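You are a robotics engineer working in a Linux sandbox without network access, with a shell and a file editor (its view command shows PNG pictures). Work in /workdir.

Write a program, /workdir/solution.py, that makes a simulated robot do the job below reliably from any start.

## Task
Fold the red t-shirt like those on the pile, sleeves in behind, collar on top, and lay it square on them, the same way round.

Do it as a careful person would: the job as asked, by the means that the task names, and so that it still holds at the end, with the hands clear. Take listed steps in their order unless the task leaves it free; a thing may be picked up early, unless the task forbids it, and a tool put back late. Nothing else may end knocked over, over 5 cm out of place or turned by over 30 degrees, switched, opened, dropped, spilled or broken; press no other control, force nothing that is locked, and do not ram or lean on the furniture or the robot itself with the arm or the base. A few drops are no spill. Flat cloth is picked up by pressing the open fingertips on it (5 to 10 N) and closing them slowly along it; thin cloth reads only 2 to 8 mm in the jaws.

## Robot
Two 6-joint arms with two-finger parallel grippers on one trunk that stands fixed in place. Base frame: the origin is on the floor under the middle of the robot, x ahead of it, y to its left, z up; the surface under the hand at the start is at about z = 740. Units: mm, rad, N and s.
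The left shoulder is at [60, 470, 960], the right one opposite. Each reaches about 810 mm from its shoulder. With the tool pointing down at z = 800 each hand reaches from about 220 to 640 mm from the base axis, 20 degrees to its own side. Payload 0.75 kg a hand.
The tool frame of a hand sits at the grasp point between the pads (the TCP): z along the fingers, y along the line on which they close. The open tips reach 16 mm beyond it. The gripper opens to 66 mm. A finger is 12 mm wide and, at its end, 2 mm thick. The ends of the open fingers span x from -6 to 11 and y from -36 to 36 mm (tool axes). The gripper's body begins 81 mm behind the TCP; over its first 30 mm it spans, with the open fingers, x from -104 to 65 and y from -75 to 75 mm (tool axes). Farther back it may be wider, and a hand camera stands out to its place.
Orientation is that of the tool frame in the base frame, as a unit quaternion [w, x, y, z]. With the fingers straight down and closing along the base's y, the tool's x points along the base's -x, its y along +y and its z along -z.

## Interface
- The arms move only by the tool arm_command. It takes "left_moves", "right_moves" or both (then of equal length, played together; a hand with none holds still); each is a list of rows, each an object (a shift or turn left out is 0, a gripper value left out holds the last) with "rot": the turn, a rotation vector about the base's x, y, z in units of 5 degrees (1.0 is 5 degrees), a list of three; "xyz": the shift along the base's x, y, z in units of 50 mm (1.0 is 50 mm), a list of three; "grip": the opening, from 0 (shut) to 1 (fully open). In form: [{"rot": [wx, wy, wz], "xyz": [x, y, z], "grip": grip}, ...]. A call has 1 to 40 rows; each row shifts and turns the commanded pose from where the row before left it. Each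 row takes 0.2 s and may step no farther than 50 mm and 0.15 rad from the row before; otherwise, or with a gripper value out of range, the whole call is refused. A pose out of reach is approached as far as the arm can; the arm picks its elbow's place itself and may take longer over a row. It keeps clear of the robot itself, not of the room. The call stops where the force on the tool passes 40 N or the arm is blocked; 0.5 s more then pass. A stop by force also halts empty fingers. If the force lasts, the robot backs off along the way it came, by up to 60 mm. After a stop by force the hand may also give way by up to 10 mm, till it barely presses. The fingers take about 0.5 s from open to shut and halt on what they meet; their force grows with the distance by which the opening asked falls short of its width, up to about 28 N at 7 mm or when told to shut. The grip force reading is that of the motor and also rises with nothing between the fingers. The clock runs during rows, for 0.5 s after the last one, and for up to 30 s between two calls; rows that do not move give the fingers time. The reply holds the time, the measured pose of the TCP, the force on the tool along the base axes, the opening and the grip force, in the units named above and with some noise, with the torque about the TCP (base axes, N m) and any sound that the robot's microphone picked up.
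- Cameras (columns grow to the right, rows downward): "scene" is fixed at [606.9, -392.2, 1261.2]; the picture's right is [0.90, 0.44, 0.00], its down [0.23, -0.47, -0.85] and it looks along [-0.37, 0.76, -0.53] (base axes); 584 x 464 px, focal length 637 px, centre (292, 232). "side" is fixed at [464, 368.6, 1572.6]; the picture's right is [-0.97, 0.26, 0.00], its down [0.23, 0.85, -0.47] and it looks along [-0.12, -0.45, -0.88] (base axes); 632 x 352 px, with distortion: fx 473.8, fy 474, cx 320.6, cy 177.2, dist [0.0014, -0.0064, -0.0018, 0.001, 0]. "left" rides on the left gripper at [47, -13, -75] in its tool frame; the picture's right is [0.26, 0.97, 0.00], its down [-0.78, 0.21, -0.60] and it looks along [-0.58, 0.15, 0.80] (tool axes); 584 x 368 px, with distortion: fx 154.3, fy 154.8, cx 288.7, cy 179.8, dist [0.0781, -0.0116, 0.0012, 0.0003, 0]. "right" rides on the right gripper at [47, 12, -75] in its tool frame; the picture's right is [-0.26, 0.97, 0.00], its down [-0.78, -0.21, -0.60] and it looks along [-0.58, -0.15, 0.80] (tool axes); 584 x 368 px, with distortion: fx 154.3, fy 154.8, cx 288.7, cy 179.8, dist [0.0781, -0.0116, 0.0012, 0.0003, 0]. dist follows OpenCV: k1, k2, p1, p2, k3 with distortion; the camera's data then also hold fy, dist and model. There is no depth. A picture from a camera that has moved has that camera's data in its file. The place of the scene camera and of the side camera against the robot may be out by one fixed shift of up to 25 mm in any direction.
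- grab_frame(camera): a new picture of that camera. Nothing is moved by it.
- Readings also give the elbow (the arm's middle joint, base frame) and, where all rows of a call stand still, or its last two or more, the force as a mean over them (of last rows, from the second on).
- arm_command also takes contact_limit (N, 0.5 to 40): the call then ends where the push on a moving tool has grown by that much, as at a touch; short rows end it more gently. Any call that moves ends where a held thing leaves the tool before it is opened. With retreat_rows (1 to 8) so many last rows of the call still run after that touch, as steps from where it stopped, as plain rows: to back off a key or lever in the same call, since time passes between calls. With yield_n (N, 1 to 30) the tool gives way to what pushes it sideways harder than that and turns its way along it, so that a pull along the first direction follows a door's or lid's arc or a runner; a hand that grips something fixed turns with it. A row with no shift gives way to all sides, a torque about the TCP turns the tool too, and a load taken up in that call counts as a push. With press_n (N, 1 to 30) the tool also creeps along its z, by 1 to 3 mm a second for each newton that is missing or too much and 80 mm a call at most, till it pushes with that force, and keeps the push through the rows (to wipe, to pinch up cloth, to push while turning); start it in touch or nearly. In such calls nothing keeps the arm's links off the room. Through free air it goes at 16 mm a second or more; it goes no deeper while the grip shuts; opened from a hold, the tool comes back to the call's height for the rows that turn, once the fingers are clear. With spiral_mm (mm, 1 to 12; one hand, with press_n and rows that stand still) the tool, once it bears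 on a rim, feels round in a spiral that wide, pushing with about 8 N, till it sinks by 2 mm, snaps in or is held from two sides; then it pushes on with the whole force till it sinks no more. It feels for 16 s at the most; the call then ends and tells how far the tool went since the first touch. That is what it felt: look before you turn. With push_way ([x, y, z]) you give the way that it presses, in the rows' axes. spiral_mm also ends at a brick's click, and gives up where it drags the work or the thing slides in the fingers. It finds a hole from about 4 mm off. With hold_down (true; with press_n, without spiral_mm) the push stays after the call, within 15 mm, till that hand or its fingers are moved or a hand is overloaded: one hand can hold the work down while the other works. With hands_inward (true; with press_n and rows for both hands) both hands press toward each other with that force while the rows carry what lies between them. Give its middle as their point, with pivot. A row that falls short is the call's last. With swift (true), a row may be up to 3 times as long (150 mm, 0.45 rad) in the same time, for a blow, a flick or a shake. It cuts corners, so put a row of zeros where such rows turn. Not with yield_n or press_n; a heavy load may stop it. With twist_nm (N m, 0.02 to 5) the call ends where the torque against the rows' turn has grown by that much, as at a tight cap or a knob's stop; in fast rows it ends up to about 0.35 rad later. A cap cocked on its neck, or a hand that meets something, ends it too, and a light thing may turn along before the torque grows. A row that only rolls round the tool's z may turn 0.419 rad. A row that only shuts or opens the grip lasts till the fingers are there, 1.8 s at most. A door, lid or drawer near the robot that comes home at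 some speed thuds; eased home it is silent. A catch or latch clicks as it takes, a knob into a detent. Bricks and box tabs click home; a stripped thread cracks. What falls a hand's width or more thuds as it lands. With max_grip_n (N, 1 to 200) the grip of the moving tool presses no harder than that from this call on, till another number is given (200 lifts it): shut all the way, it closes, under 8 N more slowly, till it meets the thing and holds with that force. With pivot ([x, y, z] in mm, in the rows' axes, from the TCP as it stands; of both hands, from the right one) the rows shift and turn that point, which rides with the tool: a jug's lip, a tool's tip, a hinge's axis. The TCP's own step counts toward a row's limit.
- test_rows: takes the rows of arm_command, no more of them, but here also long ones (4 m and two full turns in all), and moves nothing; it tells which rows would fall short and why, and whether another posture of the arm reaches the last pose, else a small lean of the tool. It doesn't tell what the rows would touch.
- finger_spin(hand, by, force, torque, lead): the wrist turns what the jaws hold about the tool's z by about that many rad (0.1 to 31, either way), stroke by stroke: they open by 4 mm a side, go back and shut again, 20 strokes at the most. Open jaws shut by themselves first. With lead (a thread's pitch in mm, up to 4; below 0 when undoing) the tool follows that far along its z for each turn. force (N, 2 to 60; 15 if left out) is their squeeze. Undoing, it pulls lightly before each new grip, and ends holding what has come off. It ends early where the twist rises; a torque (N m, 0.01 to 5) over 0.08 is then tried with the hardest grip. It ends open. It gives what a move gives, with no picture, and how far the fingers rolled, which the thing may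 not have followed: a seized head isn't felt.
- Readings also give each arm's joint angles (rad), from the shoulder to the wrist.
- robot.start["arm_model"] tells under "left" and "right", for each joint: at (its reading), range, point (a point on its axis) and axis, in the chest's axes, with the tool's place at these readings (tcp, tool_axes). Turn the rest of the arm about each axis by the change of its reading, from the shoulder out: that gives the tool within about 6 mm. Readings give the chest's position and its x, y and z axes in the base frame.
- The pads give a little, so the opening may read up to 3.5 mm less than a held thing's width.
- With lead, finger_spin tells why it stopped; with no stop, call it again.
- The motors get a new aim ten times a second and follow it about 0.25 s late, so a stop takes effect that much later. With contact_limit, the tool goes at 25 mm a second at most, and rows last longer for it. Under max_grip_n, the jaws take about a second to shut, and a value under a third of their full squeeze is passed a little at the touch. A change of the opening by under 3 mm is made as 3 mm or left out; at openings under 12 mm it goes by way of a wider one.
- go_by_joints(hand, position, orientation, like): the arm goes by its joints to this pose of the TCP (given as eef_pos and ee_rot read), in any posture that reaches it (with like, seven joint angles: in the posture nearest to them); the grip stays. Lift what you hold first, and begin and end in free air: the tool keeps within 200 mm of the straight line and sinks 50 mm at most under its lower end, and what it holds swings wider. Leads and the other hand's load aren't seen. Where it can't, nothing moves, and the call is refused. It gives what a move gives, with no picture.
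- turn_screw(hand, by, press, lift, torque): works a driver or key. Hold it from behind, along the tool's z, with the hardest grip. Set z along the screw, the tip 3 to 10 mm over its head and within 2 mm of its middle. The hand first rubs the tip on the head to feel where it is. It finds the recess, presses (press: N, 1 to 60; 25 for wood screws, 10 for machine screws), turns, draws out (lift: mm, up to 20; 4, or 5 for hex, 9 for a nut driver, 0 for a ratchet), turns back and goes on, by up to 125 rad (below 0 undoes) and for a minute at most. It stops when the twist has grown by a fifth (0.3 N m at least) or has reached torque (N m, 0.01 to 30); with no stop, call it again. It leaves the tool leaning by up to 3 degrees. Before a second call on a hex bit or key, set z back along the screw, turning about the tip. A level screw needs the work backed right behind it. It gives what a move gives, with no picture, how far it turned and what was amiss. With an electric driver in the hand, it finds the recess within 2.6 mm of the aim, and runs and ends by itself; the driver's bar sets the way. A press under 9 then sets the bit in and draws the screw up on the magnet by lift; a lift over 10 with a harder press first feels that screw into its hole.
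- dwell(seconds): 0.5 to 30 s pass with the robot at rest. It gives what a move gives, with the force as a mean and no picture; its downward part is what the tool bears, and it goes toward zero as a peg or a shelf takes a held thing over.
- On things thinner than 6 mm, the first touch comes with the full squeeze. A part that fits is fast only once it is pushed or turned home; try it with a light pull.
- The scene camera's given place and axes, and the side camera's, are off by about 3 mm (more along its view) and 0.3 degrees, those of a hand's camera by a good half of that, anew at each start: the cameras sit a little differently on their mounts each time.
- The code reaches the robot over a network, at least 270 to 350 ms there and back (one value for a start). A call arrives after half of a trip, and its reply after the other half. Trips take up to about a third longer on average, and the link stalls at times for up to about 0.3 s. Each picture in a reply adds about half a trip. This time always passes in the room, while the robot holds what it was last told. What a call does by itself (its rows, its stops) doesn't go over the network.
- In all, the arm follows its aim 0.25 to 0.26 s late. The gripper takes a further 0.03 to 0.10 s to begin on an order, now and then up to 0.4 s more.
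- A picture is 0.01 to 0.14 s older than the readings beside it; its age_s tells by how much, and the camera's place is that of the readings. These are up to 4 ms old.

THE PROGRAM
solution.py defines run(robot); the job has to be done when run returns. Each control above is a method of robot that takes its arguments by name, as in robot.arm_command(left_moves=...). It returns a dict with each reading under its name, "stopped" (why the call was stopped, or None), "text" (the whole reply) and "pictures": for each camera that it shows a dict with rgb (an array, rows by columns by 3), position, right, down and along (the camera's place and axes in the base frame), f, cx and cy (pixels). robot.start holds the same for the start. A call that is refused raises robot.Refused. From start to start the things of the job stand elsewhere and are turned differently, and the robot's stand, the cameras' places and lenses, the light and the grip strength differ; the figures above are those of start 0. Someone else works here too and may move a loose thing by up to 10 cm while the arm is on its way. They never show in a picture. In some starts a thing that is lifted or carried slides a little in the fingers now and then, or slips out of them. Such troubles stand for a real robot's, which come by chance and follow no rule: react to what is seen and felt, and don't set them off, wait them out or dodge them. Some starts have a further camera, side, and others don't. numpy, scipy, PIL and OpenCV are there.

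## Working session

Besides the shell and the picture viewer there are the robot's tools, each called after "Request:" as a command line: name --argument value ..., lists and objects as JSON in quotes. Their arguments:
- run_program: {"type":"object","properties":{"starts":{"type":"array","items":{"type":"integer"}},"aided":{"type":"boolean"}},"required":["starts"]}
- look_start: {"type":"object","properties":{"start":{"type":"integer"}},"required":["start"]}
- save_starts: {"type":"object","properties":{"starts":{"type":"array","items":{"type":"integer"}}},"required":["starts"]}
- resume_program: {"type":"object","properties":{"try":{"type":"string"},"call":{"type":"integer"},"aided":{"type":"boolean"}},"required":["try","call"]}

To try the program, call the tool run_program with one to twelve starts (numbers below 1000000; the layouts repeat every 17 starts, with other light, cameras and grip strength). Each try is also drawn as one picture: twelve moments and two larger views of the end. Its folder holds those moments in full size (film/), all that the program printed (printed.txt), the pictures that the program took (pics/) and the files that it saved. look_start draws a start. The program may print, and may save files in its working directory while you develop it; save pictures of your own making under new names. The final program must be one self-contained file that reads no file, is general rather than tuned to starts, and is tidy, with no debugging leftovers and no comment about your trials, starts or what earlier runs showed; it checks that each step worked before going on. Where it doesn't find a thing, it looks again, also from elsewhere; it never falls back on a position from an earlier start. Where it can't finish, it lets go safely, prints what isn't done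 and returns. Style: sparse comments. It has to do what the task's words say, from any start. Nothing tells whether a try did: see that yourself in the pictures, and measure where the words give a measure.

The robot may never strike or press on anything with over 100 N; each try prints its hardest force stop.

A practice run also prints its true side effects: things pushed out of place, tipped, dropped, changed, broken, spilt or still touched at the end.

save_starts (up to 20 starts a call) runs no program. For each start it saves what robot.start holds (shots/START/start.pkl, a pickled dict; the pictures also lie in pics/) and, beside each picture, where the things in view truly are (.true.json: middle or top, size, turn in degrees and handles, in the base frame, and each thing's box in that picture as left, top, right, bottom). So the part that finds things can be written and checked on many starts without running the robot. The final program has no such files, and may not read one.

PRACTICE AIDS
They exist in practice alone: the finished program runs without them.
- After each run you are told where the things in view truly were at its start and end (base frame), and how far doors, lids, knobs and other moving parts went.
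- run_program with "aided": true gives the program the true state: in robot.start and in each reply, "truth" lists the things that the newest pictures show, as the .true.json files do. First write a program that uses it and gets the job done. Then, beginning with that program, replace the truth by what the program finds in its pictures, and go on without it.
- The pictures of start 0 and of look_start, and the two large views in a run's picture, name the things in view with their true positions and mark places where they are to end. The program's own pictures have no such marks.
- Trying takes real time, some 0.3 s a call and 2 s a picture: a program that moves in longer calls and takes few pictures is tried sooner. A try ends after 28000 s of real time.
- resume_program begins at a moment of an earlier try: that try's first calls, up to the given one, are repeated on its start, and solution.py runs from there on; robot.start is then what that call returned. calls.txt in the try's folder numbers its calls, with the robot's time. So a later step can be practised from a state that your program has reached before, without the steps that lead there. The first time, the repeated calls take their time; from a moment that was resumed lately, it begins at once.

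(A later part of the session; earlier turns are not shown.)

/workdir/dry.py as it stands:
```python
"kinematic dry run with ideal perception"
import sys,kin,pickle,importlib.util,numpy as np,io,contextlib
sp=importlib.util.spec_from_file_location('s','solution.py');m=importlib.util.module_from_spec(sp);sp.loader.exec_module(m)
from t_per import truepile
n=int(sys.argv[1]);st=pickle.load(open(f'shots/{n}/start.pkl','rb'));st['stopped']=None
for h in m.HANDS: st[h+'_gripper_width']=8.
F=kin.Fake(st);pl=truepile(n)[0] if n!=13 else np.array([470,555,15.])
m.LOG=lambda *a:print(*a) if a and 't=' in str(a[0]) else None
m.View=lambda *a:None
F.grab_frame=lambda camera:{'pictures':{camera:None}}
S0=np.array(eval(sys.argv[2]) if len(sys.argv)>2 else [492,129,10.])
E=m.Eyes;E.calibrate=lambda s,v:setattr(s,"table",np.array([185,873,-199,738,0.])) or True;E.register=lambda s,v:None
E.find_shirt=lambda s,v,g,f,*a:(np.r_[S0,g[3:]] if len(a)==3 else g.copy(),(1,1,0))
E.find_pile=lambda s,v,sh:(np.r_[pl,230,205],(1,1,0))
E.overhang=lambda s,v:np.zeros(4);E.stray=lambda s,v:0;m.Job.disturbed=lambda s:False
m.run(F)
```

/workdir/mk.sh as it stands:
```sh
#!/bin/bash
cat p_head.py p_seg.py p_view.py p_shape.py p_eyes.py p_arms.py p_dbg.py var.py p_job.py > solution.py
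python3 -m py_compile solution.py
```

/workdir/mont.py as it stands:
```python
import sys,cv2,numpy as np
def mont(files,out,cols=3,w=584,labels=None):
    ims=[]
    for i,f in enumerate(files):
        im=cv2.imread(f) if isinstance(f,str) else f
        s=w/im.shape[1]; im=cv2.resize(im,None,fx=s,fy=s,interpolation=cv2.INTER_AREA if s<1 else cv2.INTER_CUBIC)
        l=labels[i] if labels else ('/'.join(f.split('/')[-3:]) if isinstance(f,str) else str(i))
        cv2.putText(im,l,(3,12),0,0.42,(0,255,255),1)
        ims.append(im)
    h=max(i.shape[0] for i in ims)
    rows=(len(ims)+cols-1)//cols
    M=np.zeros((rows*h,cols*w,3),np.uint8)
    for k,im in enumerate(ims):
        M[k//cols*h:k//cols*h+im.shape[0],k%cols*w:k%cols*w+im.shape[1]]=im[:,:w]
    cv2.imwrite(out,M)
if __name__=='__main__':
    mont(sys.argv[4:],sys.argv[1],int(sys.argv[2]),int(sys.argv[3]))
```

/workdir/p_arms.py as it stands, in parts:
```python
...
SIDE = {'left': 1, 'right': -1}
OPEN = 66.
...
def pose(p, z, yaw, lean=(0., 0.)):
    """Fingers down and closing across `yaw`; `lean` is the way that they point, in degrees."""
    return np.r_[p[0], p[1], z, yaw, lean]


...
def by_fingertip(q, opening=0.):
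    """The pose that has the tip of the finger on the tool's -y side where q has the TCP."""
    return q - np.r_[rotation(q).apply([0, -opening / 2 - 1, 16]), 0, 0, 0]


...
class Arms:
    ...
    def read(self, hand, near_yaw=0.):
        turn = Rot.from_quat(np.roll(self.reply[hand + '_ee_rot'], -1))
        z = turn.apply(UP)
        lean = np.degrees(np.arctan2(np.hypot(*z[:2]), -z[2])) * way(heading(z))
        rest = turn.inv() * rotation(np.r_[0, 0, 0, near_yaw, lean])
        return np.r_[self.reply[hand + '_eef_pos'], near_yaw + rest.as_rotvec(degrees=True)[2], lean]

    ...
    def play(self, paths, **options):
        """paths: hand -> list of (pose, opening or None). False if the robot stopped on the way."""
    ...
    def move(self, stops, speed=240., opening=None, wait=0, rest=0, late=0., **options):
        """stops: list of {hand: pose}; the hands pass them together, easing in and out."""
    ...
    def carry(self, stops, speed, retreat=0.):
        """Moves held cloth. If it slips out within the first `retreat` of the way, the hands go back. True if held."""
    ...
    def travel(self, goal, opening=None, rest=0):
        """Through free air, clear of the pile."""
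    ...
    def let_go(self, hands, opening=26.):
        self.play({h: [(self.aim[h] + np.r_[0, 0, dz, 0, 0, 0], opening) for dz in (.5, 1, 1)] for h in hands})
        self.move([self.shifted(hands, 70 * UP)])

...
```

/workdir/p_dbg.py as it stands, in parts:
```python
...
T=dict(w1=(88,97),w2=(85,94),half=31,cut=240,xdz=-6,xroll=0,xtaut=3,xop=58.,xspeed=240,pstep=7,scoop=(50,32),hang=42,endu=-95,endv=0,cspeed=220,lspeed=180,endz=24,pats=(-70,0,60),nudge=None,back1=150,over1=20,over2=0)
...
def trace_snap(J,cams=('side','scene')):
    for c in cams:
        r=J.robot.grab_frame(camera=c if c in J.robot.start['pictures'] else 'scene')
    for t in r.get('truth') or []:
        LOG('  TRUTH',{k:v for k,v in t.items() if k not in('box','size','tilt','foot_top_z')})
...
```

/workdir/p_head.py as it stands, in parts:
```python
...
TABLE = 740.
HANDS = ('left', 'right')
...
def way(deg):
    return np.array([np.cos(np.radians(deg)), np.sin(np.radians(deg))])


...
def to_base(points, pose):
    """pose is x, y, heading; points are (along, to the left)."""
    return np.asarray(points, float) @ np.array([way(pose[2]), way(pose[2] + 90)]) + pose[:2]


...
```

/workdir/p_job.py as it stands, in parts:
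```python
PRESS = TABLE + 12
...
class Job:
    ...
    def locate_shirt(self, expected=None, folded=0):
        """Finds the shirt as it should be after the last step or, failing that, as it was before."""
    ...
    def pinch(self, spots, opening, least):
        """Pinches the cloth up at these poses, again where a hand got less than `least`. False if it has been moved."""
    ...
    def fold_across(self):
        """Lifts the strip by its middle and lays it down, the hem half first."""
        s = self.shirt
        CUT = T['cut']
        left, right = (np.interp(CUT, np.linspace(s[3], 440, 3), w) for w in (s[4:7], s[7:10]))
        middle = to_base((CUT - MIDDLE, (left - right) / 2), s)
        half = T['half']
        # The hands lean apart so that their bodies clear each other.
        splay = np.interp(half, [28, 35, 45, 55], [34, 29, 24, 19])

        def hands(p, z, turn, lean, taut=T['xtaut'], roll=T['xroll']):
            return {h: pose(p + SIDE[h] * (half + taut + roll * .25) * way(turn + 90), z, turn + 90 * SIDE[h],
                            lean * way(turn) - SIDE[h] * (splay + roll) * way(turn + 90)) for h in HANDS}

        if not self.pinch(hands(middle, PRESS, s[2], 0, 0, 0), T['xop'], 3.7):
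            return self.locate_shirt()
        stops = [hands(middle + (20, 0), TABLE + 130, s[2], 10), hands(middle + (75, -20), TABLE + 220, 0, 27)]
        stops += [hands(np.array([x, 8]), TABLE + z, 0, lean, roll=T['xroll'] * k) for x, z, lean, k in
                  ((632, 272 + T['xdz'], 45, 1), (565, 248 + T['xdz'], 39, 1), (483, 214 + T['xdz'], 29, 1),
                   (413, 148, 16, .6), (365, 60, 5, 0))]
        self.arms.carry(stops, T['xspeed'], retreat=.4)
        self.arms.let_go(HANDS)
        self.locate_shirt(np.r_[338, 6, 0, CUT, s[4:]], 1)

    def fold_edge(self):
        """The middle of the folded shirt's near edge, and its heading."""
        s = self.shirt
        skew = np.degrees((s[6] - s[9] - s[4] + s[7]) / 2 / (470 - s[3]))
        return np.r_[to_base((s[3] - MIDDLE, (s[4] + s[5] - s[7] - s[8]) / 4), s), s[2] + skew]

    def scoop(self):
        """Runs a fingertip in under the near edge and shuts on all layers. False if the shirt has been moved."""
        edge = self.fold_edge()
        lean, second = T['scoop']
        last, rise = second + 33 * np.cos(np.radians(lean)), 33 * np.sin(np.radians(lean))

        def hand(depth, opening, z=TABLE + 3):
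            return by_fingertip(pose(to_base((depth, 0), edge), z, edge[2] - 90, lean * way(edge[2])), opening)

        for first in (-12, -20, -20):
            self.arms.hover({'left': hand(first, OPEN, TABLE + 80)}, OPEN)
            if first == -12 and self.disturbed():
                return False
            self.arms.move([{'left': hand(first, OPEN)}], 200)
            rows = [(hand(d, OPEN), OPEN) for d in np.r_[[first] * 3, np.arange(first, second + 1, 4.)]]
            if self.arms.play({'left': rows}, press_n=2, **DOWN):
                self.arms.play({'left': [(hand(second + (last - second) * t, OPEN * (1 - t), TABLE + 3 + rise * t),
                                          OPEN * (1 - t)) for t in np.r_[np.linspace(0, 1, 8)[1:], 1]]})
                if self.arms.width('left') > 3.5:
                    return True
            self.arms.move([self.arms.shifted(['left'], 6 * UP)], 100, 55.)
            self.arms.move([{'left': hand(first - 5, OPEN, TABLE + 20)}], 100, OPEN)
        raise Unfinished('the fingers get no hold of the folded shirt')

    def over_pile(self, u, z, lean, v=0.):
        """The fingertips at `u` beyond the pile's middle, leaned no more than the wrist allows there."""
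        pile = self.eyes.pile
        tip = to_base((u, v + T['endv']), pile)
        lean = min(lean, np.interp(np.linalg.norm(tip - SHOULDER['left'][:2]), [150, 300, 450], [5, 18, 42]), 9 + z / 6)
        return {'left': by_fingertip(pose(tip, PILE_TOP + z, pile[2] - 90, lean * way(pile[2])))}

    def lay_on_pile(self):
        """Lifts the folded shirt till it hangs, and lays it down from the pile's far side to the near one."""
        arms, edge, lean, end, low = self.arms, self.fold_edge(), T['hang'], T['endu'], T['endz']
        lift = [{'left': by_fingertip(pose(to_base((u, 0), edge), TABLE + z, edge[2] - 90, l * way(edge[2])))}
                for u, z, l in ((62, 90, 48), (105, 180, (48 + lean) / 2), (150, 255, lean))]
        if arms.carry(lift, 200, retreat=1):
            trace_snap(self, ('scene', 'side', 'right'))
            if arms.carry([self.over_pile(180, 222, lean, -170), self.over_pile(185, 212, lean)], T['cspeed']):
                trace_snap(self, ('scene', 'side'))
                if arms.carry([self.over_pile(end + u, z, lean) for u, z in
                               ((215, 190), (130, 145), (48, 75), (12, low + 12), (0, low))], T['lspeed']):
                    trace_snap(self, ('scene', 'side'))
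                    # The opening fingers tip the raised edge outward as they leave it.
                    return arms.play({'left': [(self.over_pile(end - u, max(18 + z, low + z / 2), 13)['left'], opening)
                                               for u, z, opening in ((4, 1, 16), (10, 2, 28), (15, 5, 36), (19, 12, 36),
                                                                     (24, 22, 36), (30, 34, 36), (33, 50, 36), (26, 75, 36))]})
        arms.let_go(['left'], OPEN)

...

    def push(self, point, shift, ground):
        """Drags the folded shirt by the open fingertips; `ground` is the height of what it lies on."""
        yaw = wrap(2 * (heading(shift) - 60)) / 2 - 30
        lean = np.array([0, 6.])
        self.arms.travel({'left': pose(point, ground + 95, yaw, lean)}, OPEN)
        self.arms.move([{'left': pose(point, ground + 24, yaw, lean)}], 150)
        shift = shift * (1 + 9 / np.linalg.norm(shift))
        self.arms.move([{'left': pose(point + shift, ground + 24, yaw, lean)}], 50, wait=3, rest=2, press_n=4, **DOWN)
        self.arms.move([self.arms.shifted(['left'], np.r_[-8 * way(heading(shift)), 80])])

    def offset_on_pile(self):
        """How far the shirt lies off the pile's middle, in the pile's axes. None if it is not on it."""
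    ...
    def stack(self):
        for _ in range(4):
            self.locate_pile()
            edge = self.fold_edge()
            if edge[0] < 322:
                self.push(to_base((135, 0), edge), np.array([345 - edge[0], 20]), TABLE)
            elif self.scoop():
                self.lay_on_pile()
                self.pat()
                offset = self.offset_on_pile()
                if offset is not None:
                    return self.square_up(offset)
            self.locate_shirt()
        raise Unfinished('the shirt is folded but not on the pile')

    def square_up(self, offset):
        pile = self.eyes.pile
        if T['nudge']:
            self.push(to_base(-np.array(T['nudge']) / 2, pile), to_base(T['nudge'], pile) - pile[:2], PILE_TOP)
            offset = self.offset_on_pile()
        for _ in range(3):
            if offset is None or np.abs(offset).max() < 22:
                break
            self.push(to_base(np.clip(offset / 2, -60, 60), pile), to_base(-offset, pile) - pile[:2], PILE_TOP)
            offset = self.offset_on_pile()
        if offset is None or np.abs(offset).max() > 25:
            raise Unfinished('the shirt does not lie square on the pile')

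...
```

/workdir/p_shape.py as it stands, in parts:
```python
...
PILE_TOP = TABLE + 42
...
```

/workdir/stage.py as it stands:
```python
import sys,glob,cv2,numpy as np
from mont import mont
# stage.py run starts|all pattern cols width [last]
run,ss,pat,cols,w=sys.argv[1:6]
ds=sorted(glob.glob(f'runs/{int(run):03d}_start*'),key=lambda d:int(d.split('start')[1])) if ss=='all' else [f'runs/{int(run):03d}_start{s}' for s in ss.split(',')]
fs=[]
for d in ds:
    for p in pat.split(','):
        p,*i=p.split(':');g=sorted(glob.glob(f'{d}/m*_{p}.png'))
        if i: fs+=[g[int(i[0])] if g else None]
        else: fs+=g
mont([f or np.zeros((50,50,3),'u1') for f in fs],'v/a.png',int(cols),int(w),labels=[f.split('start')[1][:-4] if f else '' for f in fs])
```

```bash
cd /workdir; cp p_job.py old_job_018.py; python3 - <<'E'
s=open('p_job.py').read()
a=s.index("        half = T['half']");b=s.index("    def fold_edge")
s=s[:a]+'''        half, splay = T['half'], np.interp(T['half'], [28, 35, 45, 55], [34, 29, 24, 19])

        # The hands lean apart so that their bodies clear each other.
        def hands(p, z, turn, lean, taut=T['xtaut']):
            return {h: pose(p + SIDE[h] * (half + taut) * way(turn + 90), z, turn + 90 * SIDE[h],
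                            lean * way(turn) - SIDE[h] * splay * way(turn + 90)) for h in HANDS}

        if not self.pinch(hands(middle, PRESS, s[2], 0, 0), T['xop'], 3.7):
            return self.locate_shirt()
        stops = [hands(middle + (20, 0), TABLE + 120, s[2], 10), hands(middle + (75, -20), TABLE + 210, 0, 27)]
        stops += [hands(np.array([x, 8]), TABLE + z, 0, lean) for x, z, lean in T['xlay']]
        self.arms.carry(stops, T['xspeed'], retreat=.4)
        self.arms.let_go(HANDS)
        self.locate_shirt(np.r_[330, 6, 0, CUT, s[4:]], 1)

'''+s[b:]
s=s.replace('''        lean, second = T['scoop']
        last, rise = second + 33 * np.cos(np.radians(lean)), 33 * np.sin(np.radians(lean))
''','''        lean, second, last = T['scoop']
        rise = 25
''')
a=s.index("        arms, edge, lean, end, low =");b=s.index("    def push(")
s=s[:a]+'''        arms, edge, lean, low, d = self.arms, self.fold_edge(), T['hang'], T['endz'], T['scoop'][2]
        end, H = d - 136 + T['endu'], 238 - d
        lift = [{'left': by_fingertip(pose(to_base((d + u, 0), edge), TABLE + z, edge[2] - 90, l * way(edge[2])))}
                for u, z, l in ((9, 90, 48), (52, H - 5, (48 + lean) / 2), (110, H + 62, lean))]
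        if arms.carry(lift, 200, retreat=1):
            if T['snap']:
                trace_snap(self, ('scene', 'side'))
            if arms.carry([self.over_pile(175, H + 35, lean, -170), self.over_pile(178, H + 25, lean)], T['cspeed']):
                if arms.carry([self.over_pile(end + u, z, lean) for u, z in
                               ((1.12 * H, H + 5), (.7 * H, .78 * H), (.26 * H, .4 * H), (12, low + 12), (0, low))], T['lspeed']):
                    # The opening fingers tip the raised edge outward as they leave it.
                    k = T['wipe']
                    return arms.play({'left': [(self.over_pile(end - k * u, max(18 + z, low + z / 2), 13)['left'], opening)
                                               for u, z, opening in ((4, 1, 16), (10, 2, 28), (15, 5, 36), (19, 12, 36),
                                                                     (24, 22, 36), (30, 34, 36), (33, 50, 36), (26, 75, 36))]})
        arms.let_go(['left'], OPEN)

    def pat(self):
        pile = self.eyes.pile
        for u in T['pats']:
            above, on = ({'left': pose(to_base((u, 0), pile), PILE_TOP + z, pile[2])} for z in (95, T['patz']))
            self.arms.travel(above, T['patop'])
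            self.arms.move([on], 150)
            self.arms.play({'left': [(on['left'], w) for w in np.linspace(T['patop'], OPEN, 7)[1:]]})
        self.arms.move([above])

'''+s[b:]
s=s.replace('''                self.lay_on_pile()
                self.pat()
''','''                self.lay_on_pile()
                self.offset_on_pile()
                self.pat()
''')
s=s.replace("if offset is None or np.abs(offset).max() < 22:","if offset is None or np.abs(offset).max() < T['tol']:")
open('p_job.py','w').write(s)
d=open('p_dbg.py').read()
import re
d=re.sub(r"\nT=dict\(.*\n","\nT=dict(w1=(96,97),w2=(94,94),half=46,cut=242,xtaut=2,xop=60.,xspeed=240,xlay=((645,262,47),(570,238,41),(485,205,32),(410,140,25),(362,52,12)),pstep=7,scoop=(50,20,28),hang=42,endu=0,endv=12,cspeed=220,lspeed=180,endz=24,wipe=.7,snap=1,pats=(70,5,-70),patz=20,patop=20.,tol=35,nudge=None,back1=150,over1=45,over2=0)\n",d)
open('p_dbg.py','w').write(d)
E
cat > var.py <<'E'
VAR={0:dict(),4:dict(scoop=(50,14,22)),7:dict(snap=0),8:dict(scoop=(50,14,22),hang=20),9:dict(hang=20,patop=32.),11:dict(scoop=(50,20,20),patop=32.),
     14:dict(scoop=(50,14,22),snap=0),16:dict(half=54),1:dict(patop=32.),3:dict(scoop=(50,14,22)),10:dict(scoop=(50,20,20),hang=20),12:dict(half=54,snap=0)}
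E
./mk.sh; for s in 12 2 14; do python3 dry.py $s > v/dry.txt 2>&1; grep -c . v/dry.txt; grep -B1 -A1 '!!!!' v/dry.txt | cut -c1-200; done; tail -62 v/dry.txt | grep -v "^  [a-z]" | cut -c1-150
```

```text
147
147
147
   [right] rows 26 ikerr 0.0 dq 0.15 clear 118 reach 566 q4 0.31..0.40 q5 0.99..1.57 q6 -1.12..2.31 
   [left] rows 4 ikerr 0.0 dq 0.06 clear 43 reach 514 q4 0.45..0.50 q5 0.80..0.92 q6 1.78..1.85 
   [right] rows 4 ikerr 0.0 dq 0.05 clear 43 reach 564 q4 0.32..0.35 q5 0.86..0.97 q6 2.24..2.29 
   [left] rows 7 ikerr 0.0 dq 0.00 clear 41 reach 513 q4 0.50..0.50 q5 0.80..0.80 q6 1.77..1.78 
   [right] rows 7 ikerr 0.0 dq 0.00 clear 41 reach 563 q4 0.35..0.35 q5 0.86..0.86 q6 2.24..2.24 
   [left] rows 17 ikerr 0.0 dq 0.22 clear 52 reach 577 q4 -0.28..0.49 q5 0.35..0.80 q6 1.79..2.62 
   [right] rows 17 ikerr 0.0 dq 0.24 clear 52 reach 590 q4 -0.29..0.33 q5 0.37..0.88 q6 2.25..2.65 
   [left] rows 3 ikerr 0.0 dq 0.00 clear 67 reach 425 q4 0.25..0.25 q5 0.35..0.35 q6 2.26..2.26 
   [right] rows 3 ikerr 0.0 dq 0.00 clear 67 reach 438 q4 0.21..0.21 q5 0.38..0.38 q6 2.33..2.33 
   [left] rows 4 ikerr 0.0 dq 0.07 clear 76 reach 433 q4 0.17..0.24 q5 0.37..0.53 q6 2.28..2.35 
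   [right] rows 4 ikerr 0.0 dq 0.07 clear 76 reach 445 q4 0.14..0.20 q5 0.40..0.55 q6 2.34..2.39 
   [left] rows 29 ikerr 0.0 dq 0.19 clear 95 reach 511 q4 0.18..0.44 q5 0.53..1.78 q6 -1.58..2.30 
   [right] rows 29 ikerr 0.0 dq 0.17 clear 94 reach 507 q4 0.15..0.40 q5 0.56..1.58 q6 -1.15..2.35 
   [left] rows 11 ikerr 0.0 dq 0.13 clear 67 reach 586 q4 -0.00..0.42 q5 1.80..2.07 q6 -1.90..-1.59 
   [left] rows 17 ikerr 0.0 dq 0.25 clear 37 reach 577 q4 -1.06..0.02 q5 0.83..2.01 q6 -1.88..0.38 
   [left] rows 4 ikerr 0.0 dq 0.06 clear 16 reach 481 q4 -1.15..-1.07 q5 0.95..1.01 q6 0.40..0.54 
   [left] rows 10 ikerr 0.0 dq 0.01 clear 16 reach 487 q4 -1.16..-1.15 q5 0.93..0.95 q6 0.51..0.54 
   [left] rows 8 ikerr 0.0 dq 0.00 clear 29 reach 487 q4 -1.16..-1.16 q5 0.93..0.94 q6 0.51..0.52 
   [left] rows 10 ikerr 0.0 dq 0.15 clear 30 reach 575 q4 -1.14..-0.65 q5 0.94..1.29 q6 -0.44..0.50 
   [left] rows 17 ikerr 0.0 dq 0.14 clear 64 reach 569 q4 -0.65..0.23 q5 0.75..1.26 q6 -1.92..-0.44 
   [left] rows 13 ikerr 0.0 dq 0.17 clear 64 reach 526 q4 0.19..0.39 q5 0.49..0.78 q6 -2.19..-1.94 
   [left] rows 8 ikerr 0.0 dq 0.10 clear 72 reach 309 q4 0.14..0.20 q5 0.49..0.74 q6 -2.16..-2.11 
   [left] rows 13 ikerr 0.0 dq 0.28 clear 67 reach 586 q4 -0.00..0.13 q5 0.78..2.07 q6 -2.09..-1.90 
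   [left] rows 14 ikerr 0.0 dq 0.14 clear 39 reach 583 q4 -0.00..-0.00 q5 1.28..2.05 q6 -1.87..-0.21 
   [left] rows 5 ikerr 0.0 dq 0.06 clear 66 reach 528 q4 -0.00..-0.00 q5 1.10..1.26 q6 -0.21..-0.21 
   [left] rows 6 ikerr 0.0 dq 0.00 clear 66 reach 518 q4 -0.00..-0.00 q5 1.10..1.10 q6 -0.21..-0.21 
   [left] rows 5 ikerr 0.0 dq 0.14 clear 66 reach 523 q4 -0.00..-0.00 q5 1.12..1.19 q6 -0.24..-0.21 
   [left] rows 5 ikerr 0.0 dq 0.06 clear 68 reach 466 q4 -0.00..-0.00 q5 0.93..1.11 q6 -0.24..-0.24 
   [left] rows 6 ikerr 0.0 dq 0.00 clear 68 reach 455 q4 -0.00..-0.00 q5 0.93..0.93 q6 -0.24..-0.24 
   [left] rows 5 ikerr 0.0 dq 0.13 clear 68 reach 461 q4 -0.00..-0.00 q5 0.96..1.04 q6 -0.29..-0.24 
   [left] rows 5 ikerr 0.0 dq 0.07 clear 71 reach 396 q4 -0.00..-0.00 q5 0.78..0.99 q6 -0.29..-0.29 
   [left] rows 6 ikerr 0.0 dq 0.00 clear 71 reach 383 q4 -0.00..-0.00 q5 0.78..0.78 q6 -0.29..-0.29 
   [left] rows 4 ikerr 0.0 dq 0.08 clear 71 reach 398 q4 -0.00..-0.00 q5 0.81..1.00 q6 -0.29..-0.29 
   [left] rows 18 ikerr 0.0 dq 0.16 clear 42 reach 586 q4 -0.00..-0.00 q5 1.02..2.07 q6 -1.90..-0.32 
```

Request:
run_program --starts '[0,4,7,8,9,11,14,16,1,3,10,12]' --aided true

```text
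start 0: the program ran to its end; ended at 207 s after 99 calls; force stops 0; side effects: none; picture: runs/019_start0/film.png
truly, at the start (base frame, mm): red t-shirt middle [514.0, 132.0, 742.0], its own corners (two of the hem, then the upper outer ends) [[226.0, 266.0, 742.0], [290.0, -93.0, 743.0], [687.0, -117.0, 743.0], [591.0, 424.0, 743.0]], the middle of its top edge [735.0, 170.0, 742.0], 100% lying open; folded red t-shirt middle [463.0, 547.0, 771.0], turned -72.0 degrees; folded red t-shirt middle [473.0, 560.0, 750.0], turned -74.0 degrees
truly, at the end (base frame, mm): red t-shirt middle [436.0, 567.0, 798.0], its own corners (two of the hem, then the upper outer ends) [[524.0, 610.0, 789.0], [488.0, 586.0, 790.0], [495.0, 608.0, 802.0], [502.0, 569.0, 797.0]], the middle of its top edge [576.0, 580.0, 783.0], 27% lying open; folded red t-shirt middle [463.0, 547.0, 771.0], turned -72.0 degrees; folded red t-shirt middle [473.0, 560.0, 750.0], turned -74.0 degrees

start 4: the program ran to its end; ended at 186 s after 90 calls; force stops 0; side effects: none; picture: runs/019_start4/film.png
truly, at the start (base frame, mm): red t-shirt middle [514.0, 132.0, 742.0], its own corners (two of the hem, then the upper outer ends) [[226.0, 266.0, 742.0], [290.0, -93.0, 743.0], [687.0, -116.0, 743.0], [591.0, 424.0, 743.0]], the middle of its top edge [734.0, 171.0, 742.0], 100% lying open; folded red t-shirt middle [417.0, 566.0, 771.0], turned -93.0 degrees; folded red t-shirt middle [426.0, 566.0, 750.0], turned -96.0 degrees
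truly, at the end (base frame, mm): red t-shirt middle [417.0, 16.0, 751.0], its own corners (two of the hem, then the upper outer ends) [[540.0, 80.0, 754.0], [520.0, -41.0, 749.0], [482.0, 48.0, 753.0], [483.0, 13.0, 745.0]], the middle of its top edge [543.0, 8.0, 742.0], 30% lying open
Not done: the fingers get no hold of the folded shirt

start 7: the program ran to its end; ended at 193 s after 91 calls; force stops 0; side effects: none; picture: runs/019_start7/film.png
truly, at the start (base frame, mm): red t-shirt middle [514.0, 132.0, 742.0], its own corners (two of the hem, then the upper outer ends) [[226.0, 266.0, 742.0], [290.0, -93.0, 743.0], [687.0, -117.0, 743.0], [591.0, 424.0, 743.0]], the middle of its top edge [735.0, 170.0, 742.0], 100% lying open; folded red t-shirt middle [450.0, 574.0, 771.0], turned -92.0 degrees; folded red t-shirt middle [459.0, 576.0, 750.0], turned -94.0 degrees
truly, at the end (base frame, mm): red t-shirt middle [449.0, 9.0, 753.0], its own corners (two of the hem, then the upper outer ends) [[564.0, 60.0, 749.0], [564.0, -31.0, 745.0], [507.0, 33.0, 757.0], [502.0, -9.0, 745.0]], the middle of its top edge [566.0, 13.0, 747.0], 29% lying open
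Not done: the fingers get no hold of the folded shirt

start 8: the program ran to its end; ended at 229 s after 111 calls; force stops 0; side effects: none; picture: runs/019_start8/film.png
truly, at the start (base frame, mm): red t-shirt middle [514.0, 132.0, 742.0], its own corners (two of the hem, then the upper outer ends) [[226.0, 266.0, 742.0], [290.0, -93.0, 743.0], [687.0, -117.0, 743.0], [591.0, 424.0, 743.0]], the middle of its top edge [735.0, 170.0, 742.0], 100% lying open; folded red t-shirt middle [398.0, 556.0, 771.0], turned -89.0 degrees
truly, at the end (base frame, mm): red t-shirt middle [391.0, 566.0, 794.0], its own corners (two of the hem, then the upper outer ends) [[511.0, 606.0, 788.0], [494.0, 514.0, 791.0], [457.0, 596.0, 800.0], [498.0, 664.0, 772.0]], the middle of its top edge [494.0, 530.0, 806.0], 27% lying open; folded red t-shirt middle [398.0, 556.0, 771.0], turned -89.0 degrees; folded red t-shirt middle [407.0, 560.0, 750.0], turned -91.0 degrees

start 9: the program ran to its end; ended at 210 s after 100 calls; force stops 0; side effects: none; picture: runs/019_start9/film.png
truly, at the start (base frame, mm): red t-shirt middle [514.0, 132.0, 742.0], its own corners (two of the hem, then the upper outer ends) [[226.0, 266.0, 742.0], [290.0, -93.0, 743.0], [687.0, -117.0, 743.0], [591.0, 424.0, 743.0]], the middle of its top edge [735.0, 170.0, 742.0], 100% lying open; folded red t-shirt middle [388.0, 559.0, 771.0], turned -89.0 degrees; folded red t-shirt middle [397.0, 563.0, 750.0], turned -91.0 degrees
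truly, at the end (base frame, mm): red t-shirt middle [391.0, 594.0, 796.0], its own corners (two of the hem, then the upper outer ends) [[496.0, 606.0, 788.0], [497.0, 582.0, 783.0], [512.0, 587.0, 782.0], [434.0, 583.0, 802.0]], the middle of its top edge [492.0, 584.0, 807.0], 25% lying open; folded red t-shirt middle [388.0, 559.0, 771.0], turned -89.0 degrees; folded red t-shirt middle [397.0, 563.0, 750.0], turned -91.0 degrees
Not done: the shirt does not lie square on the pile

start 11: the program ran to its end; ended at 208 s after 99 calls; force stops 0; side effects: none; picture: runs/019_start11/film.png
truly, at the start (base frame, mm): red t-shirt middle [514.0, 132.0, 742.0], its own corners (two of the hem, then the upper outer ends) [[226.0, 266.0, 742.0], [290.0, -93.0, 743.0], [687.0, -117.0, 743.0], [591.0, 424.0, 743.0]], the middle of its top edge [735.0, 170.0, 742.0], 100% lying open; folded red t-shirt middle [417.0, 552.0, 771.0], turned -80.0 degrees; folded red t-shirt middle [428.0, 565.0, 750.0], turned -83.0 degrees
truly, at the end (base frame, mm): red t-shirt middle [411.0, 555.0, 798.0], its own corners (two of the hem, then the upper outer ends) [[523.0, 582.0, 800.0], [529.0, 588.0, 791.0], [481.0, 580.0, 808.0], [494.0, 565.0, 804.0]], the middle of its top edge [515.0, 523.0, 810.0], 24% lying open; folded red t-shirt middle [417.0, 552.0, 771.0], turned -80.0 degrees; folded red t-shirt middle [428.0, 565.0, 750.0], turned -83.0 degrees

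start 14: the program ran to its end; ended at 213 s after 97 calls; force stops 0; side effects: none; picture: runs/019_start14/film.png
truly, at the start (base frame, mm): red t-shirt middle [514.0, 132.0, 742.0], its own corners (two of the hem, then the upper outer ends) [[226.0, 266.0, 742.0], [290.0, -93.0, 743.0], [687.0, -116.0, 743.0], [591.0, 424.0, 743.0]], the middle of its top edge [734.0, 171.0, 742.0], 100% lying open; folded red t-shirt middle [491.0, 593.0, 771.0], turned -88.0 degrees; folded red t-shirt middle [500.0, 598.0, 750.0], turned -91.0 degrees
truly, at the end (base frame, mm): red t-shirt middle [501.0, 596.0, 797.0], its own corners (two of the hem, then the upper outer ends) [[615.0, 581.0, 793.0], [604.0, 607.0, 783.0], [606.0, 487.0, 763.0], [592.0, 621.0, 785.0]], the middle of its top edge [595.0, 587.0, 795.0], 25% lying open; folded red t-shirt middle [491.0, 593.0, 771.0], turned -88.0 degrees; folded red t-shirt middle [500.0, 598.0, 750.0], turned -91.0 degrees

start 16: the program ran to its end; ended at 219 s after 105 calls; force stops 0; side effects: none; picture: runs/019_start16/film.png
truly, at the start (base frame, mm): red t-shirt middle [514.0, 132.0, 742.0], its own corners (two of the hem, then the upper outer ends) [[226.0, 266.0, 742.0], [290.0, -93.0, 743.0], [687.0, -117.0, 743.0], [591.0, 424.0, 743.0]], the middle of its top edge [735.0, 170.0, 742.0], 100% lying open; folded red t-shirt middle [500.0, 564.0, 771.0], turned -94.0 degrees; folded red t-shirt middle [509.0, 563.0, 750.0], turned -96.0 degrees
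truly, at the end (base frame, mm): red t-shirt middle [494.0, 564.0, 796.0], its own corners (two of the hem, then the upper outer ends) [[626.0, 542.0, 790.0], [586.0, 506.0, 798.0], [540.0, 604.0, 804.0], [618.0, 619.0, 782.0]], the middle of its top edge [593.0, 554.0, 799.0], 25% lying open; folded red t-shirt middle [500.0, 563.0, 771.0], turned -94.0 degrees; folded red t-shirt middle [509.0, 563.0, 750.0], turned -96.0 degrees

start 1: the program ran to its end; ended at 205 s after 106 calls; force stops 0; side effects: none; picture: runs/019_start1/film.png
truly, at the start (base frame, mm): red t-shirt middle [514.0, 132.0, 742.0], its own corners (two of the hem, then the upper outer ends) [[226.0, 266.0, 742.0], [290.0, -93.0, 743.0], [687.0, -117.0, 743.0], [591.0, 424.0, 743.0]], the middle of its top edge [735.0, 170.0, 742.0], 100% lying open; folded red t-shirt middle [402.0, 564.0, 771.0], turned -78.0 degrees; folded red t-shirt middle [413.0, 577.0, 750.0], turned -81.0 degrees
truly, at the end (base frame, mm): red t-shirt middle [394.0, 587.0, 796.0], its own corners (two of the hem, then the upper outer ends) [[484.0, 627.0, 804.0], [497.0, 665.0, 785.0], [541.0, 564.0, 751.0], [433.0, 572.0, 801.0]], the middle of its top edge [490.0, 595.0, 795.0], 25% lying open; folded red t-shirt middle [402.0, 565.0, 771.0], turned -78.0 degrees; folded red t-shirt middle [413.0, 577.0, 750.0], turned -81.0 degrees

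start 3: the program ran to its end; ended at 181 s after 90 calls; force stops 0; side effects: none; picture: runs/019_start3/film.png
truly, at the start (base frame, mm): red t-shirt middle [514.0, 132.0, 742.0], its own corners (two of the hem, then the upper outer ends) [[226.0, 266.0, 742.0], [290.0, -93.0, 743.0], [687.0, -117.0, 743.0], [591.0, 424.0, 743.0]], the middle of its top edge [735.0, 170.0, 742.0], 100% lying open; folded red t-shirt middle [411.0, 574.0, 771.0], turned -89.0 degrees; folded red t-shirt middle [420.0, 577.0, 750.0], turned -92.0 degrees
truly, at the end (base frame, mm): red t-shirt middle [448.0, 11.0, 752.0], its own corners (two of the hem, then the upper outer ends) [[555.0, 59.0, 747.0], [555.0, -23.0, 747.0], [503.0, 57.0, 754.0], [504.0, -25.0, 751.0]], the middle of its top edge [575.0, -7.0, 742.0], 28% lying open
Not done: the fingers get no hold of the folded shirt

start 10: the program ran to its end; ended at 196 s after 99 calls; force stops 0; side effects: none; picture: runs/019_start10/film.png
truly, at the start (base frame, mm): red t-shirt middle [514.0, 132.0, 742.0], its own corners (two of the hem, then the upper outer ends) [[226.0, 266.0, 742.0], [290.0, -93.0, 743.0], [687.0, -117.0, 743.0], [591.0, 424.0, 743.0]], the middle of its top edge [735.0, 170.0, 742.0], 100% lying open; folded red t-shirt middle [410.0, 538.0, 771.0], turned -89.0 degrees; folded red t-shirt middle [419.0, 542.0, 750.0], turned -92.0 degrees
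truly, at the end (base frame, mm): red t-shirt middle [390.0, 541.0, 798.0], its own corners (two of the hem, then the upper outer ends) [[503.0, 558.0, 793.0], [505.0, 485.0, 797.0], [437.0, 585.0, 801.0], [434.0, 531.0, 797.0]], the middle of its top edge [491.0, 538.0, 799.0], 22% lying open; folded red t-shirt middle [410.0, 538.0, 771.0], turned -89.0 degrees; folded red t-shirt middle [419.0, 542.0, 750.0], turned -92.0 degrees

start 12: the program ran to its end; ended at 206 s after 97 calls; force stops 0; side effects: none; picture: runs/019_start12/film.png
truly, at the start (base frame, mm): red t-shirt middle [514.0, 132.0, 742.0], its own corners (two of the hem, then the upper outer ends) [[226.0, 266.0, 742.0], [290.0, -93.0, 743.0], [687.0, -117.0, 743.0], [591.0, 424.0, 743.0]], the middle of its top edge [735.0, 170.0, 742.0], 100% lying open; folded red t-shirt middle [533.0, 557.0, 771.0], turned -81.0 degrees; folded red t-shirt middle [545.0, 569.0, 750.0], turned -84.0 degrees
truly, at the end (base frame, mm): red t-shirt middle [521.0, 557.0, 798.0], its own corners (two of the hem, then the upper outer ends) [[646.0, 586.0, 796.0], [675.0, 533.0, 791.0], [550.0, 578.0, 797.0], [542.0, 550.0, 801.0]], the middle of its top edge [598.0, 545.0, 805.0], 24% lying open; folded red t-shirt middle [533.0, 557.0, 771.0], turned -81.0 degrees; folded red t-shirt middle [545.0, 569.0, 750.0], turned -84.0 degrees
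```

```bash
cd /workdir; python3 oc.py 19 | cut -c1-215; for d in $(ls -d runs/019_* | sort -t t -k3 -n); do echo $d $(grep "^  scoop" $d/log.txt | sed 's/.* w //' | awk '$1<30{printf "%s;",$1}') '|' $(grep "^  lay_on" $d/log.txt | sed 's/.* w //' | awk '{printf "%s;",$1}'); done; python3 stage.py 19 all f3:0,end:0,end:-1 6 290
```

```text
== 0 
   f2   hem   24   3 slv   21 -46 near   90  -84 =174 far  101  -85 =186
   f3   hem   30   7 slv   30 -12 near  109  -78 =187 far  123  -89 =212 | u near 18 24 far 221 242 hem 212 176 neck 259,-6 top 52 zmin 4
   end  hem   28  18 slv   33  -7 near   95  -64 =159 far  106  -89 =195 | u near -103 -117 far 107 97 hem 84 43 neck 126,-15 top 96 zmin 39 pile [0. 0. 0.] [ 7.1  7.1 10.8 -7.8] stray 18.5
   end2 hem   41  29 slv   48   9 near  115  -57 =172 far  121  -83 =204 | u near -91 -117 far 104 90 hem 77 36 neck 118,-4 top 90 zmin 39 pile [0. 0. 0.] [ 3.8 18.3 13.  -7.4] stray 9.25
== 1 patop:32.0
   f2   hem   50 -55 slv   43 -44 near  105 -117 =222 far  105 -100 =205
   f3   hem   73 -43 slv   33 -13 near   96  -92 =188 far  122 -102 =224 | u near 20 13 far 226 247 hem 250 224 neck 253,5 top 42 zmin 5
   end  hem   28  70 slv  -27 -11 near   90   -2 =92 far   90  -93 =183 | u near -124 -133 far 108 130 hem 102 117 neck 99,-4 top 90 zmin 10 pile [0. 0. 0.] [ 0.2  7.6 23.8 -9.9] stray 0.0
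   end2 hem   44  78 slv  -30   0 near   92   -1 =93 far   99  -94 =193 | u near -131 -137 far 106 127 hem 93 114 neck 92,11 top 88 zmin 11 pile [0. 1. 0.] [-1.   9.7  1.6 -7.9] stray 0.0
== 3 scoop:(50,14,22)
   ! NOT DONE the fingers get no hold of the folded shirt
   f2   hem   37 -23 slv   45 -54 near  103  -91 =194 far  100  -61 =161
   f3   hem   57 -22 slv   53 -26 near   96  -91 =187 far  113  -90 =203 | u near 18 20 far 237 259 hem 233 236 neck 259,-8 top 34 zmin 8
== 4 scoop:(50,14,22)
   ! NOT DONE the fingers get no hold of the folded shirt
   f2   hem   34 -40 slv   31 -31 near  102  -93 =195 far  102  -84 =186
   f3   hem   74 -48 slv   39   4 near   96  -91 =187 far  130 -116 =246 | u near 5 4 far 212 223 hem 236 221 neck 242,2 top 36 zmin 5
== 7 snap:0
   ! NOT DONE the fingers get no hold of the folded shirt
   f2   hem   36 -58 slv   45 -64 near  103 -113 =216 far   94 -105 =199
   f3   hem   41 -49 slv   18 -24 near  100  -97 =197 far  116 -125 =241 | u near 17 9 far 225 223 hem 240 236 neck 239,-6 top 33 zmin 5
== 8 scoop:(50,14,22),hang:20
   f2   hem   32 -21 slv   46 -42 near   88  -89 =177 far  111 -100 =211
   f3   hem   43 -30 slv   29  -4 near   99  -96 =195 far  124 -105 =229 | u near 9 15 far 219 244 hem 224 226 neck 244,-4 top 39 zmin 3
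   end  hem   47 -41 slv   46 103 near   55  -73 =128 far  151 -108 =259 | u near -117 -109 far 72 88 hem 116 98 neck 101,6 top 95 zmin 3 pile [0. 0. 0.] [-2.8 24.7  9.3 -5.8] stray 0.0
   end2 hem   48 -44 slv   39 106 near   58  -82 =140 far  152 -121 =273 | u near -115 -105 far 66 88 hem 114 95 neck 96,-28 top 88 zmin 2 pile [0. 0. 0.] [-6.  23.2 11.1 -5.2] stray 0.0
== 9 hang:20,patop:32.0
   ! NOT DONE the shirt does not lie square on the pile
   f2   hem   53 -28 slv   33 -43 near   98  -95 =193 far  104  -89 =193
   f3   hem   63 -50 slv    2 -20 near   92  -92 =184 far  120  -98 =218 | u near 20 26 far 225 249 hem 227 237 neck 250,1 top 50 zmin 2
   end  hem   31  15 slv   23   7 near   73  -58 =131 far  136  -50 =186 | u near -117 -71 far 78 139 hem 110 109 neck 108,11 top 101 zmin 31 pile [0. 0. 0.] [ 7.6 18.1 15.3 -5.8] stray 0.0
   end2 hem   45  21 slv   26  23 near   80  -59 =139 far  141  -60 =201 | u near -119 -66 far 81 138 hem 109 109 neck 104,23 top 92 zmin 23 pile [0. 0. 0.] [10.1 26.1 12.4 -5.6] stray 0.0
== 10 scoop:(50,20,20),hang:20
   f2   hem   44 -81 slv   51 -36 near  109 -102 =211 far  101  -96 =197
   f3   hem   33 -19 slv   48  -3 near  102  -92 =194 far  102  -99 =201 | u near 19 18 far 239 239 hem 232 240 neck 248,3 top 35 zmin 5
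   end  hem   15 -49 slv   49  -7 near   60  -53 =113 far   96 -100 =196 | u near -110 -105 far 78 74 hem 95 100 neck 85,5 top 94 zmin 42 pile [0. 0. 0.] [-7.9 -1.5  1.2 -7.9] stray 0.0
   end2 hem   18 -55 slv   47  -7 near   60  -65 =125 far   96 -107 =203 | u near -110 -101 far 82 74 hem 93 94 neck 81,-1 top 98 zmin 42 pile [0. 0. 0.] [-8.2 -2.  -2.  -5.1] stray 0.0
== 11 scoop:(50,20,20),patop:32.0
   f2   hem   47 -62 slv   40 -60 near  106 -116 =222 far   97  -65 =162
   f3   hem   79 -46 slv   21  -3 near   93  -97 =190 far  128 -113 =241 | u near 7 15 far 219 229 hem 219 236 neck 249,-11 top 39 zmin 1
   end  hem   11  15 slv   26   3 near   71   -9 =80 far  118 -115 =233 | u near -102 -138 far 88 85 hem 111 120 neck 99,-38 top 105 zmin 50 pile [0. 0. 0.] [-4.1  9.2 -2.6 -8.1] stray 0.0
   end2 hem   11  16 slv   16  -1 near   73   -9 =82 far  114 -123 =237 | u near -101 -136 far 91 79 hem 110 117 neck 91,-46 top 96 zmin 47 pile [0. 0. 0.] [-5.3  4.9 -2.  -7.4] stray 0.0
== 12 half:54,snap:0
   f2   hem   36 -33 slv   41 -49 near  100  -99 =199 far   84 -114 =198
   f3   hem   70 -32 slv    8  -8 near   95 -100 =195 far  109 -117 =226 | u near 26 28 far 224 225 hem 200 215 neck 243,-9 top 40 zmin 1
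   end  hem   12 -25 slv   17   0 near   72  -41 =113 far   72  -64 =136 | u near -117 -96 far 129 147 hem 118 142 neck 71,-8 top 104 zmin 36 pile [0. 0. 0.] [18.  -4.   0.7 -7.1] stray 3.25
   end2 hem   11 -46 slv   18  -8 near   85  -46 =131 far   72  -84 =156 | u near -110 -94 far 129 140 hem 116 136 neck 62,-22 top 87 zmin 37 pile [0. 0. 0.] [10.  -1.2  8.3 -7.2] stray 0.0
== 14 scoop:(50,14,22),snap:0
   f2   hem   38 -39 slv   38 -52 near  105 -106 =211 far   97 -102 =199
   f3   hem   50 -43 slv    7 -31 near  101  -95 =196 far  113 -109 =222 | u near 7 7 far 231 239 hem 222 215 neck 246,-7 top 36 zmin 6
   end  hem  -16  11 slv -110  14 near   62  -29 =91 far  100 -113 =213 | u near -101 -115 far 112 118 hem 126 114 neck 109,-12 top 99 zmin 24 pile [0. 0. 0.] [ 4.  -2.5 -1.2 -6.2] stray 0.0
   end2 hem  -16  10 slv -110  24 near   46  -35 =81 far  111 -113 =224 | u near -118 -109 far 106 117 hem 124 113 neck 104,-10 top 93 zmin 23 pile [0. 0. 0.] [-2.   3.9 -0.9 -6.5] stray 0.0
== 16 half:54
   f2   hem   30 -41 slv   45 -55 near   97 -102 =199 far   94  -96 =190
   f3   hem   70 -53 slv   36 -10 near   93  -99 =192 far  121 -115 =236 | u near 6 8 far 220 227 hem 233 228 neck 243,-9 top 35 zmin 5
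   end  hem   -6 -35 slv   46  63 near   53  -71 =124 far   96  -98 =194 | u near -112 -126 far 110 88 hem 129 97 neck 99,11 top 104 zmin 42 pile [0. 0. 0.] [ 1.2 -3.2 13.2 -8.8] stray 0.0
   end2 hem  -13 -52 slv   43  63 near   60  -79 =139 far   96 -113 =209 | u near -98 -127 far 110 82 hem 127 90 neck 93,-3 top 91 zmin 42 pile [0. 0. 0.] [-2.3 -2.9  7.7 -8. ] stray 0.0
runs/019_start0 9.6; | 9.6;9.6;9.2;36.0;
runs/019_start1 3.6; | 3.6;3.6;3.6;36.2;
runs/019_start3 3.4;3.4;3.4; |
runs/019_start4 2.9;2.2;0.0; |
runs/019_start7 3.1;3.5;3.5; |
runs/019_start8 3.5;3.1;3.9; | 3.9;3.9;3.9;35.5;
runs/019_start9 3.8; | 3.8;3.8;3.8;35.9;
runs/019_start10 4.0; | 3.8;3.8;3.8;36.4;
runs/019_start11 4.0; | 4.0;4.0;4.0;35.8;
runs/019_start12 4.8; | 4.5;4.2;4.2;36.3;
runs/019_start14 4.0; | 4.0;4.0;4.0;36.4;
runs/019_start16 3.5;3.6; | 3.6;3.6;3.6;35.6;
```

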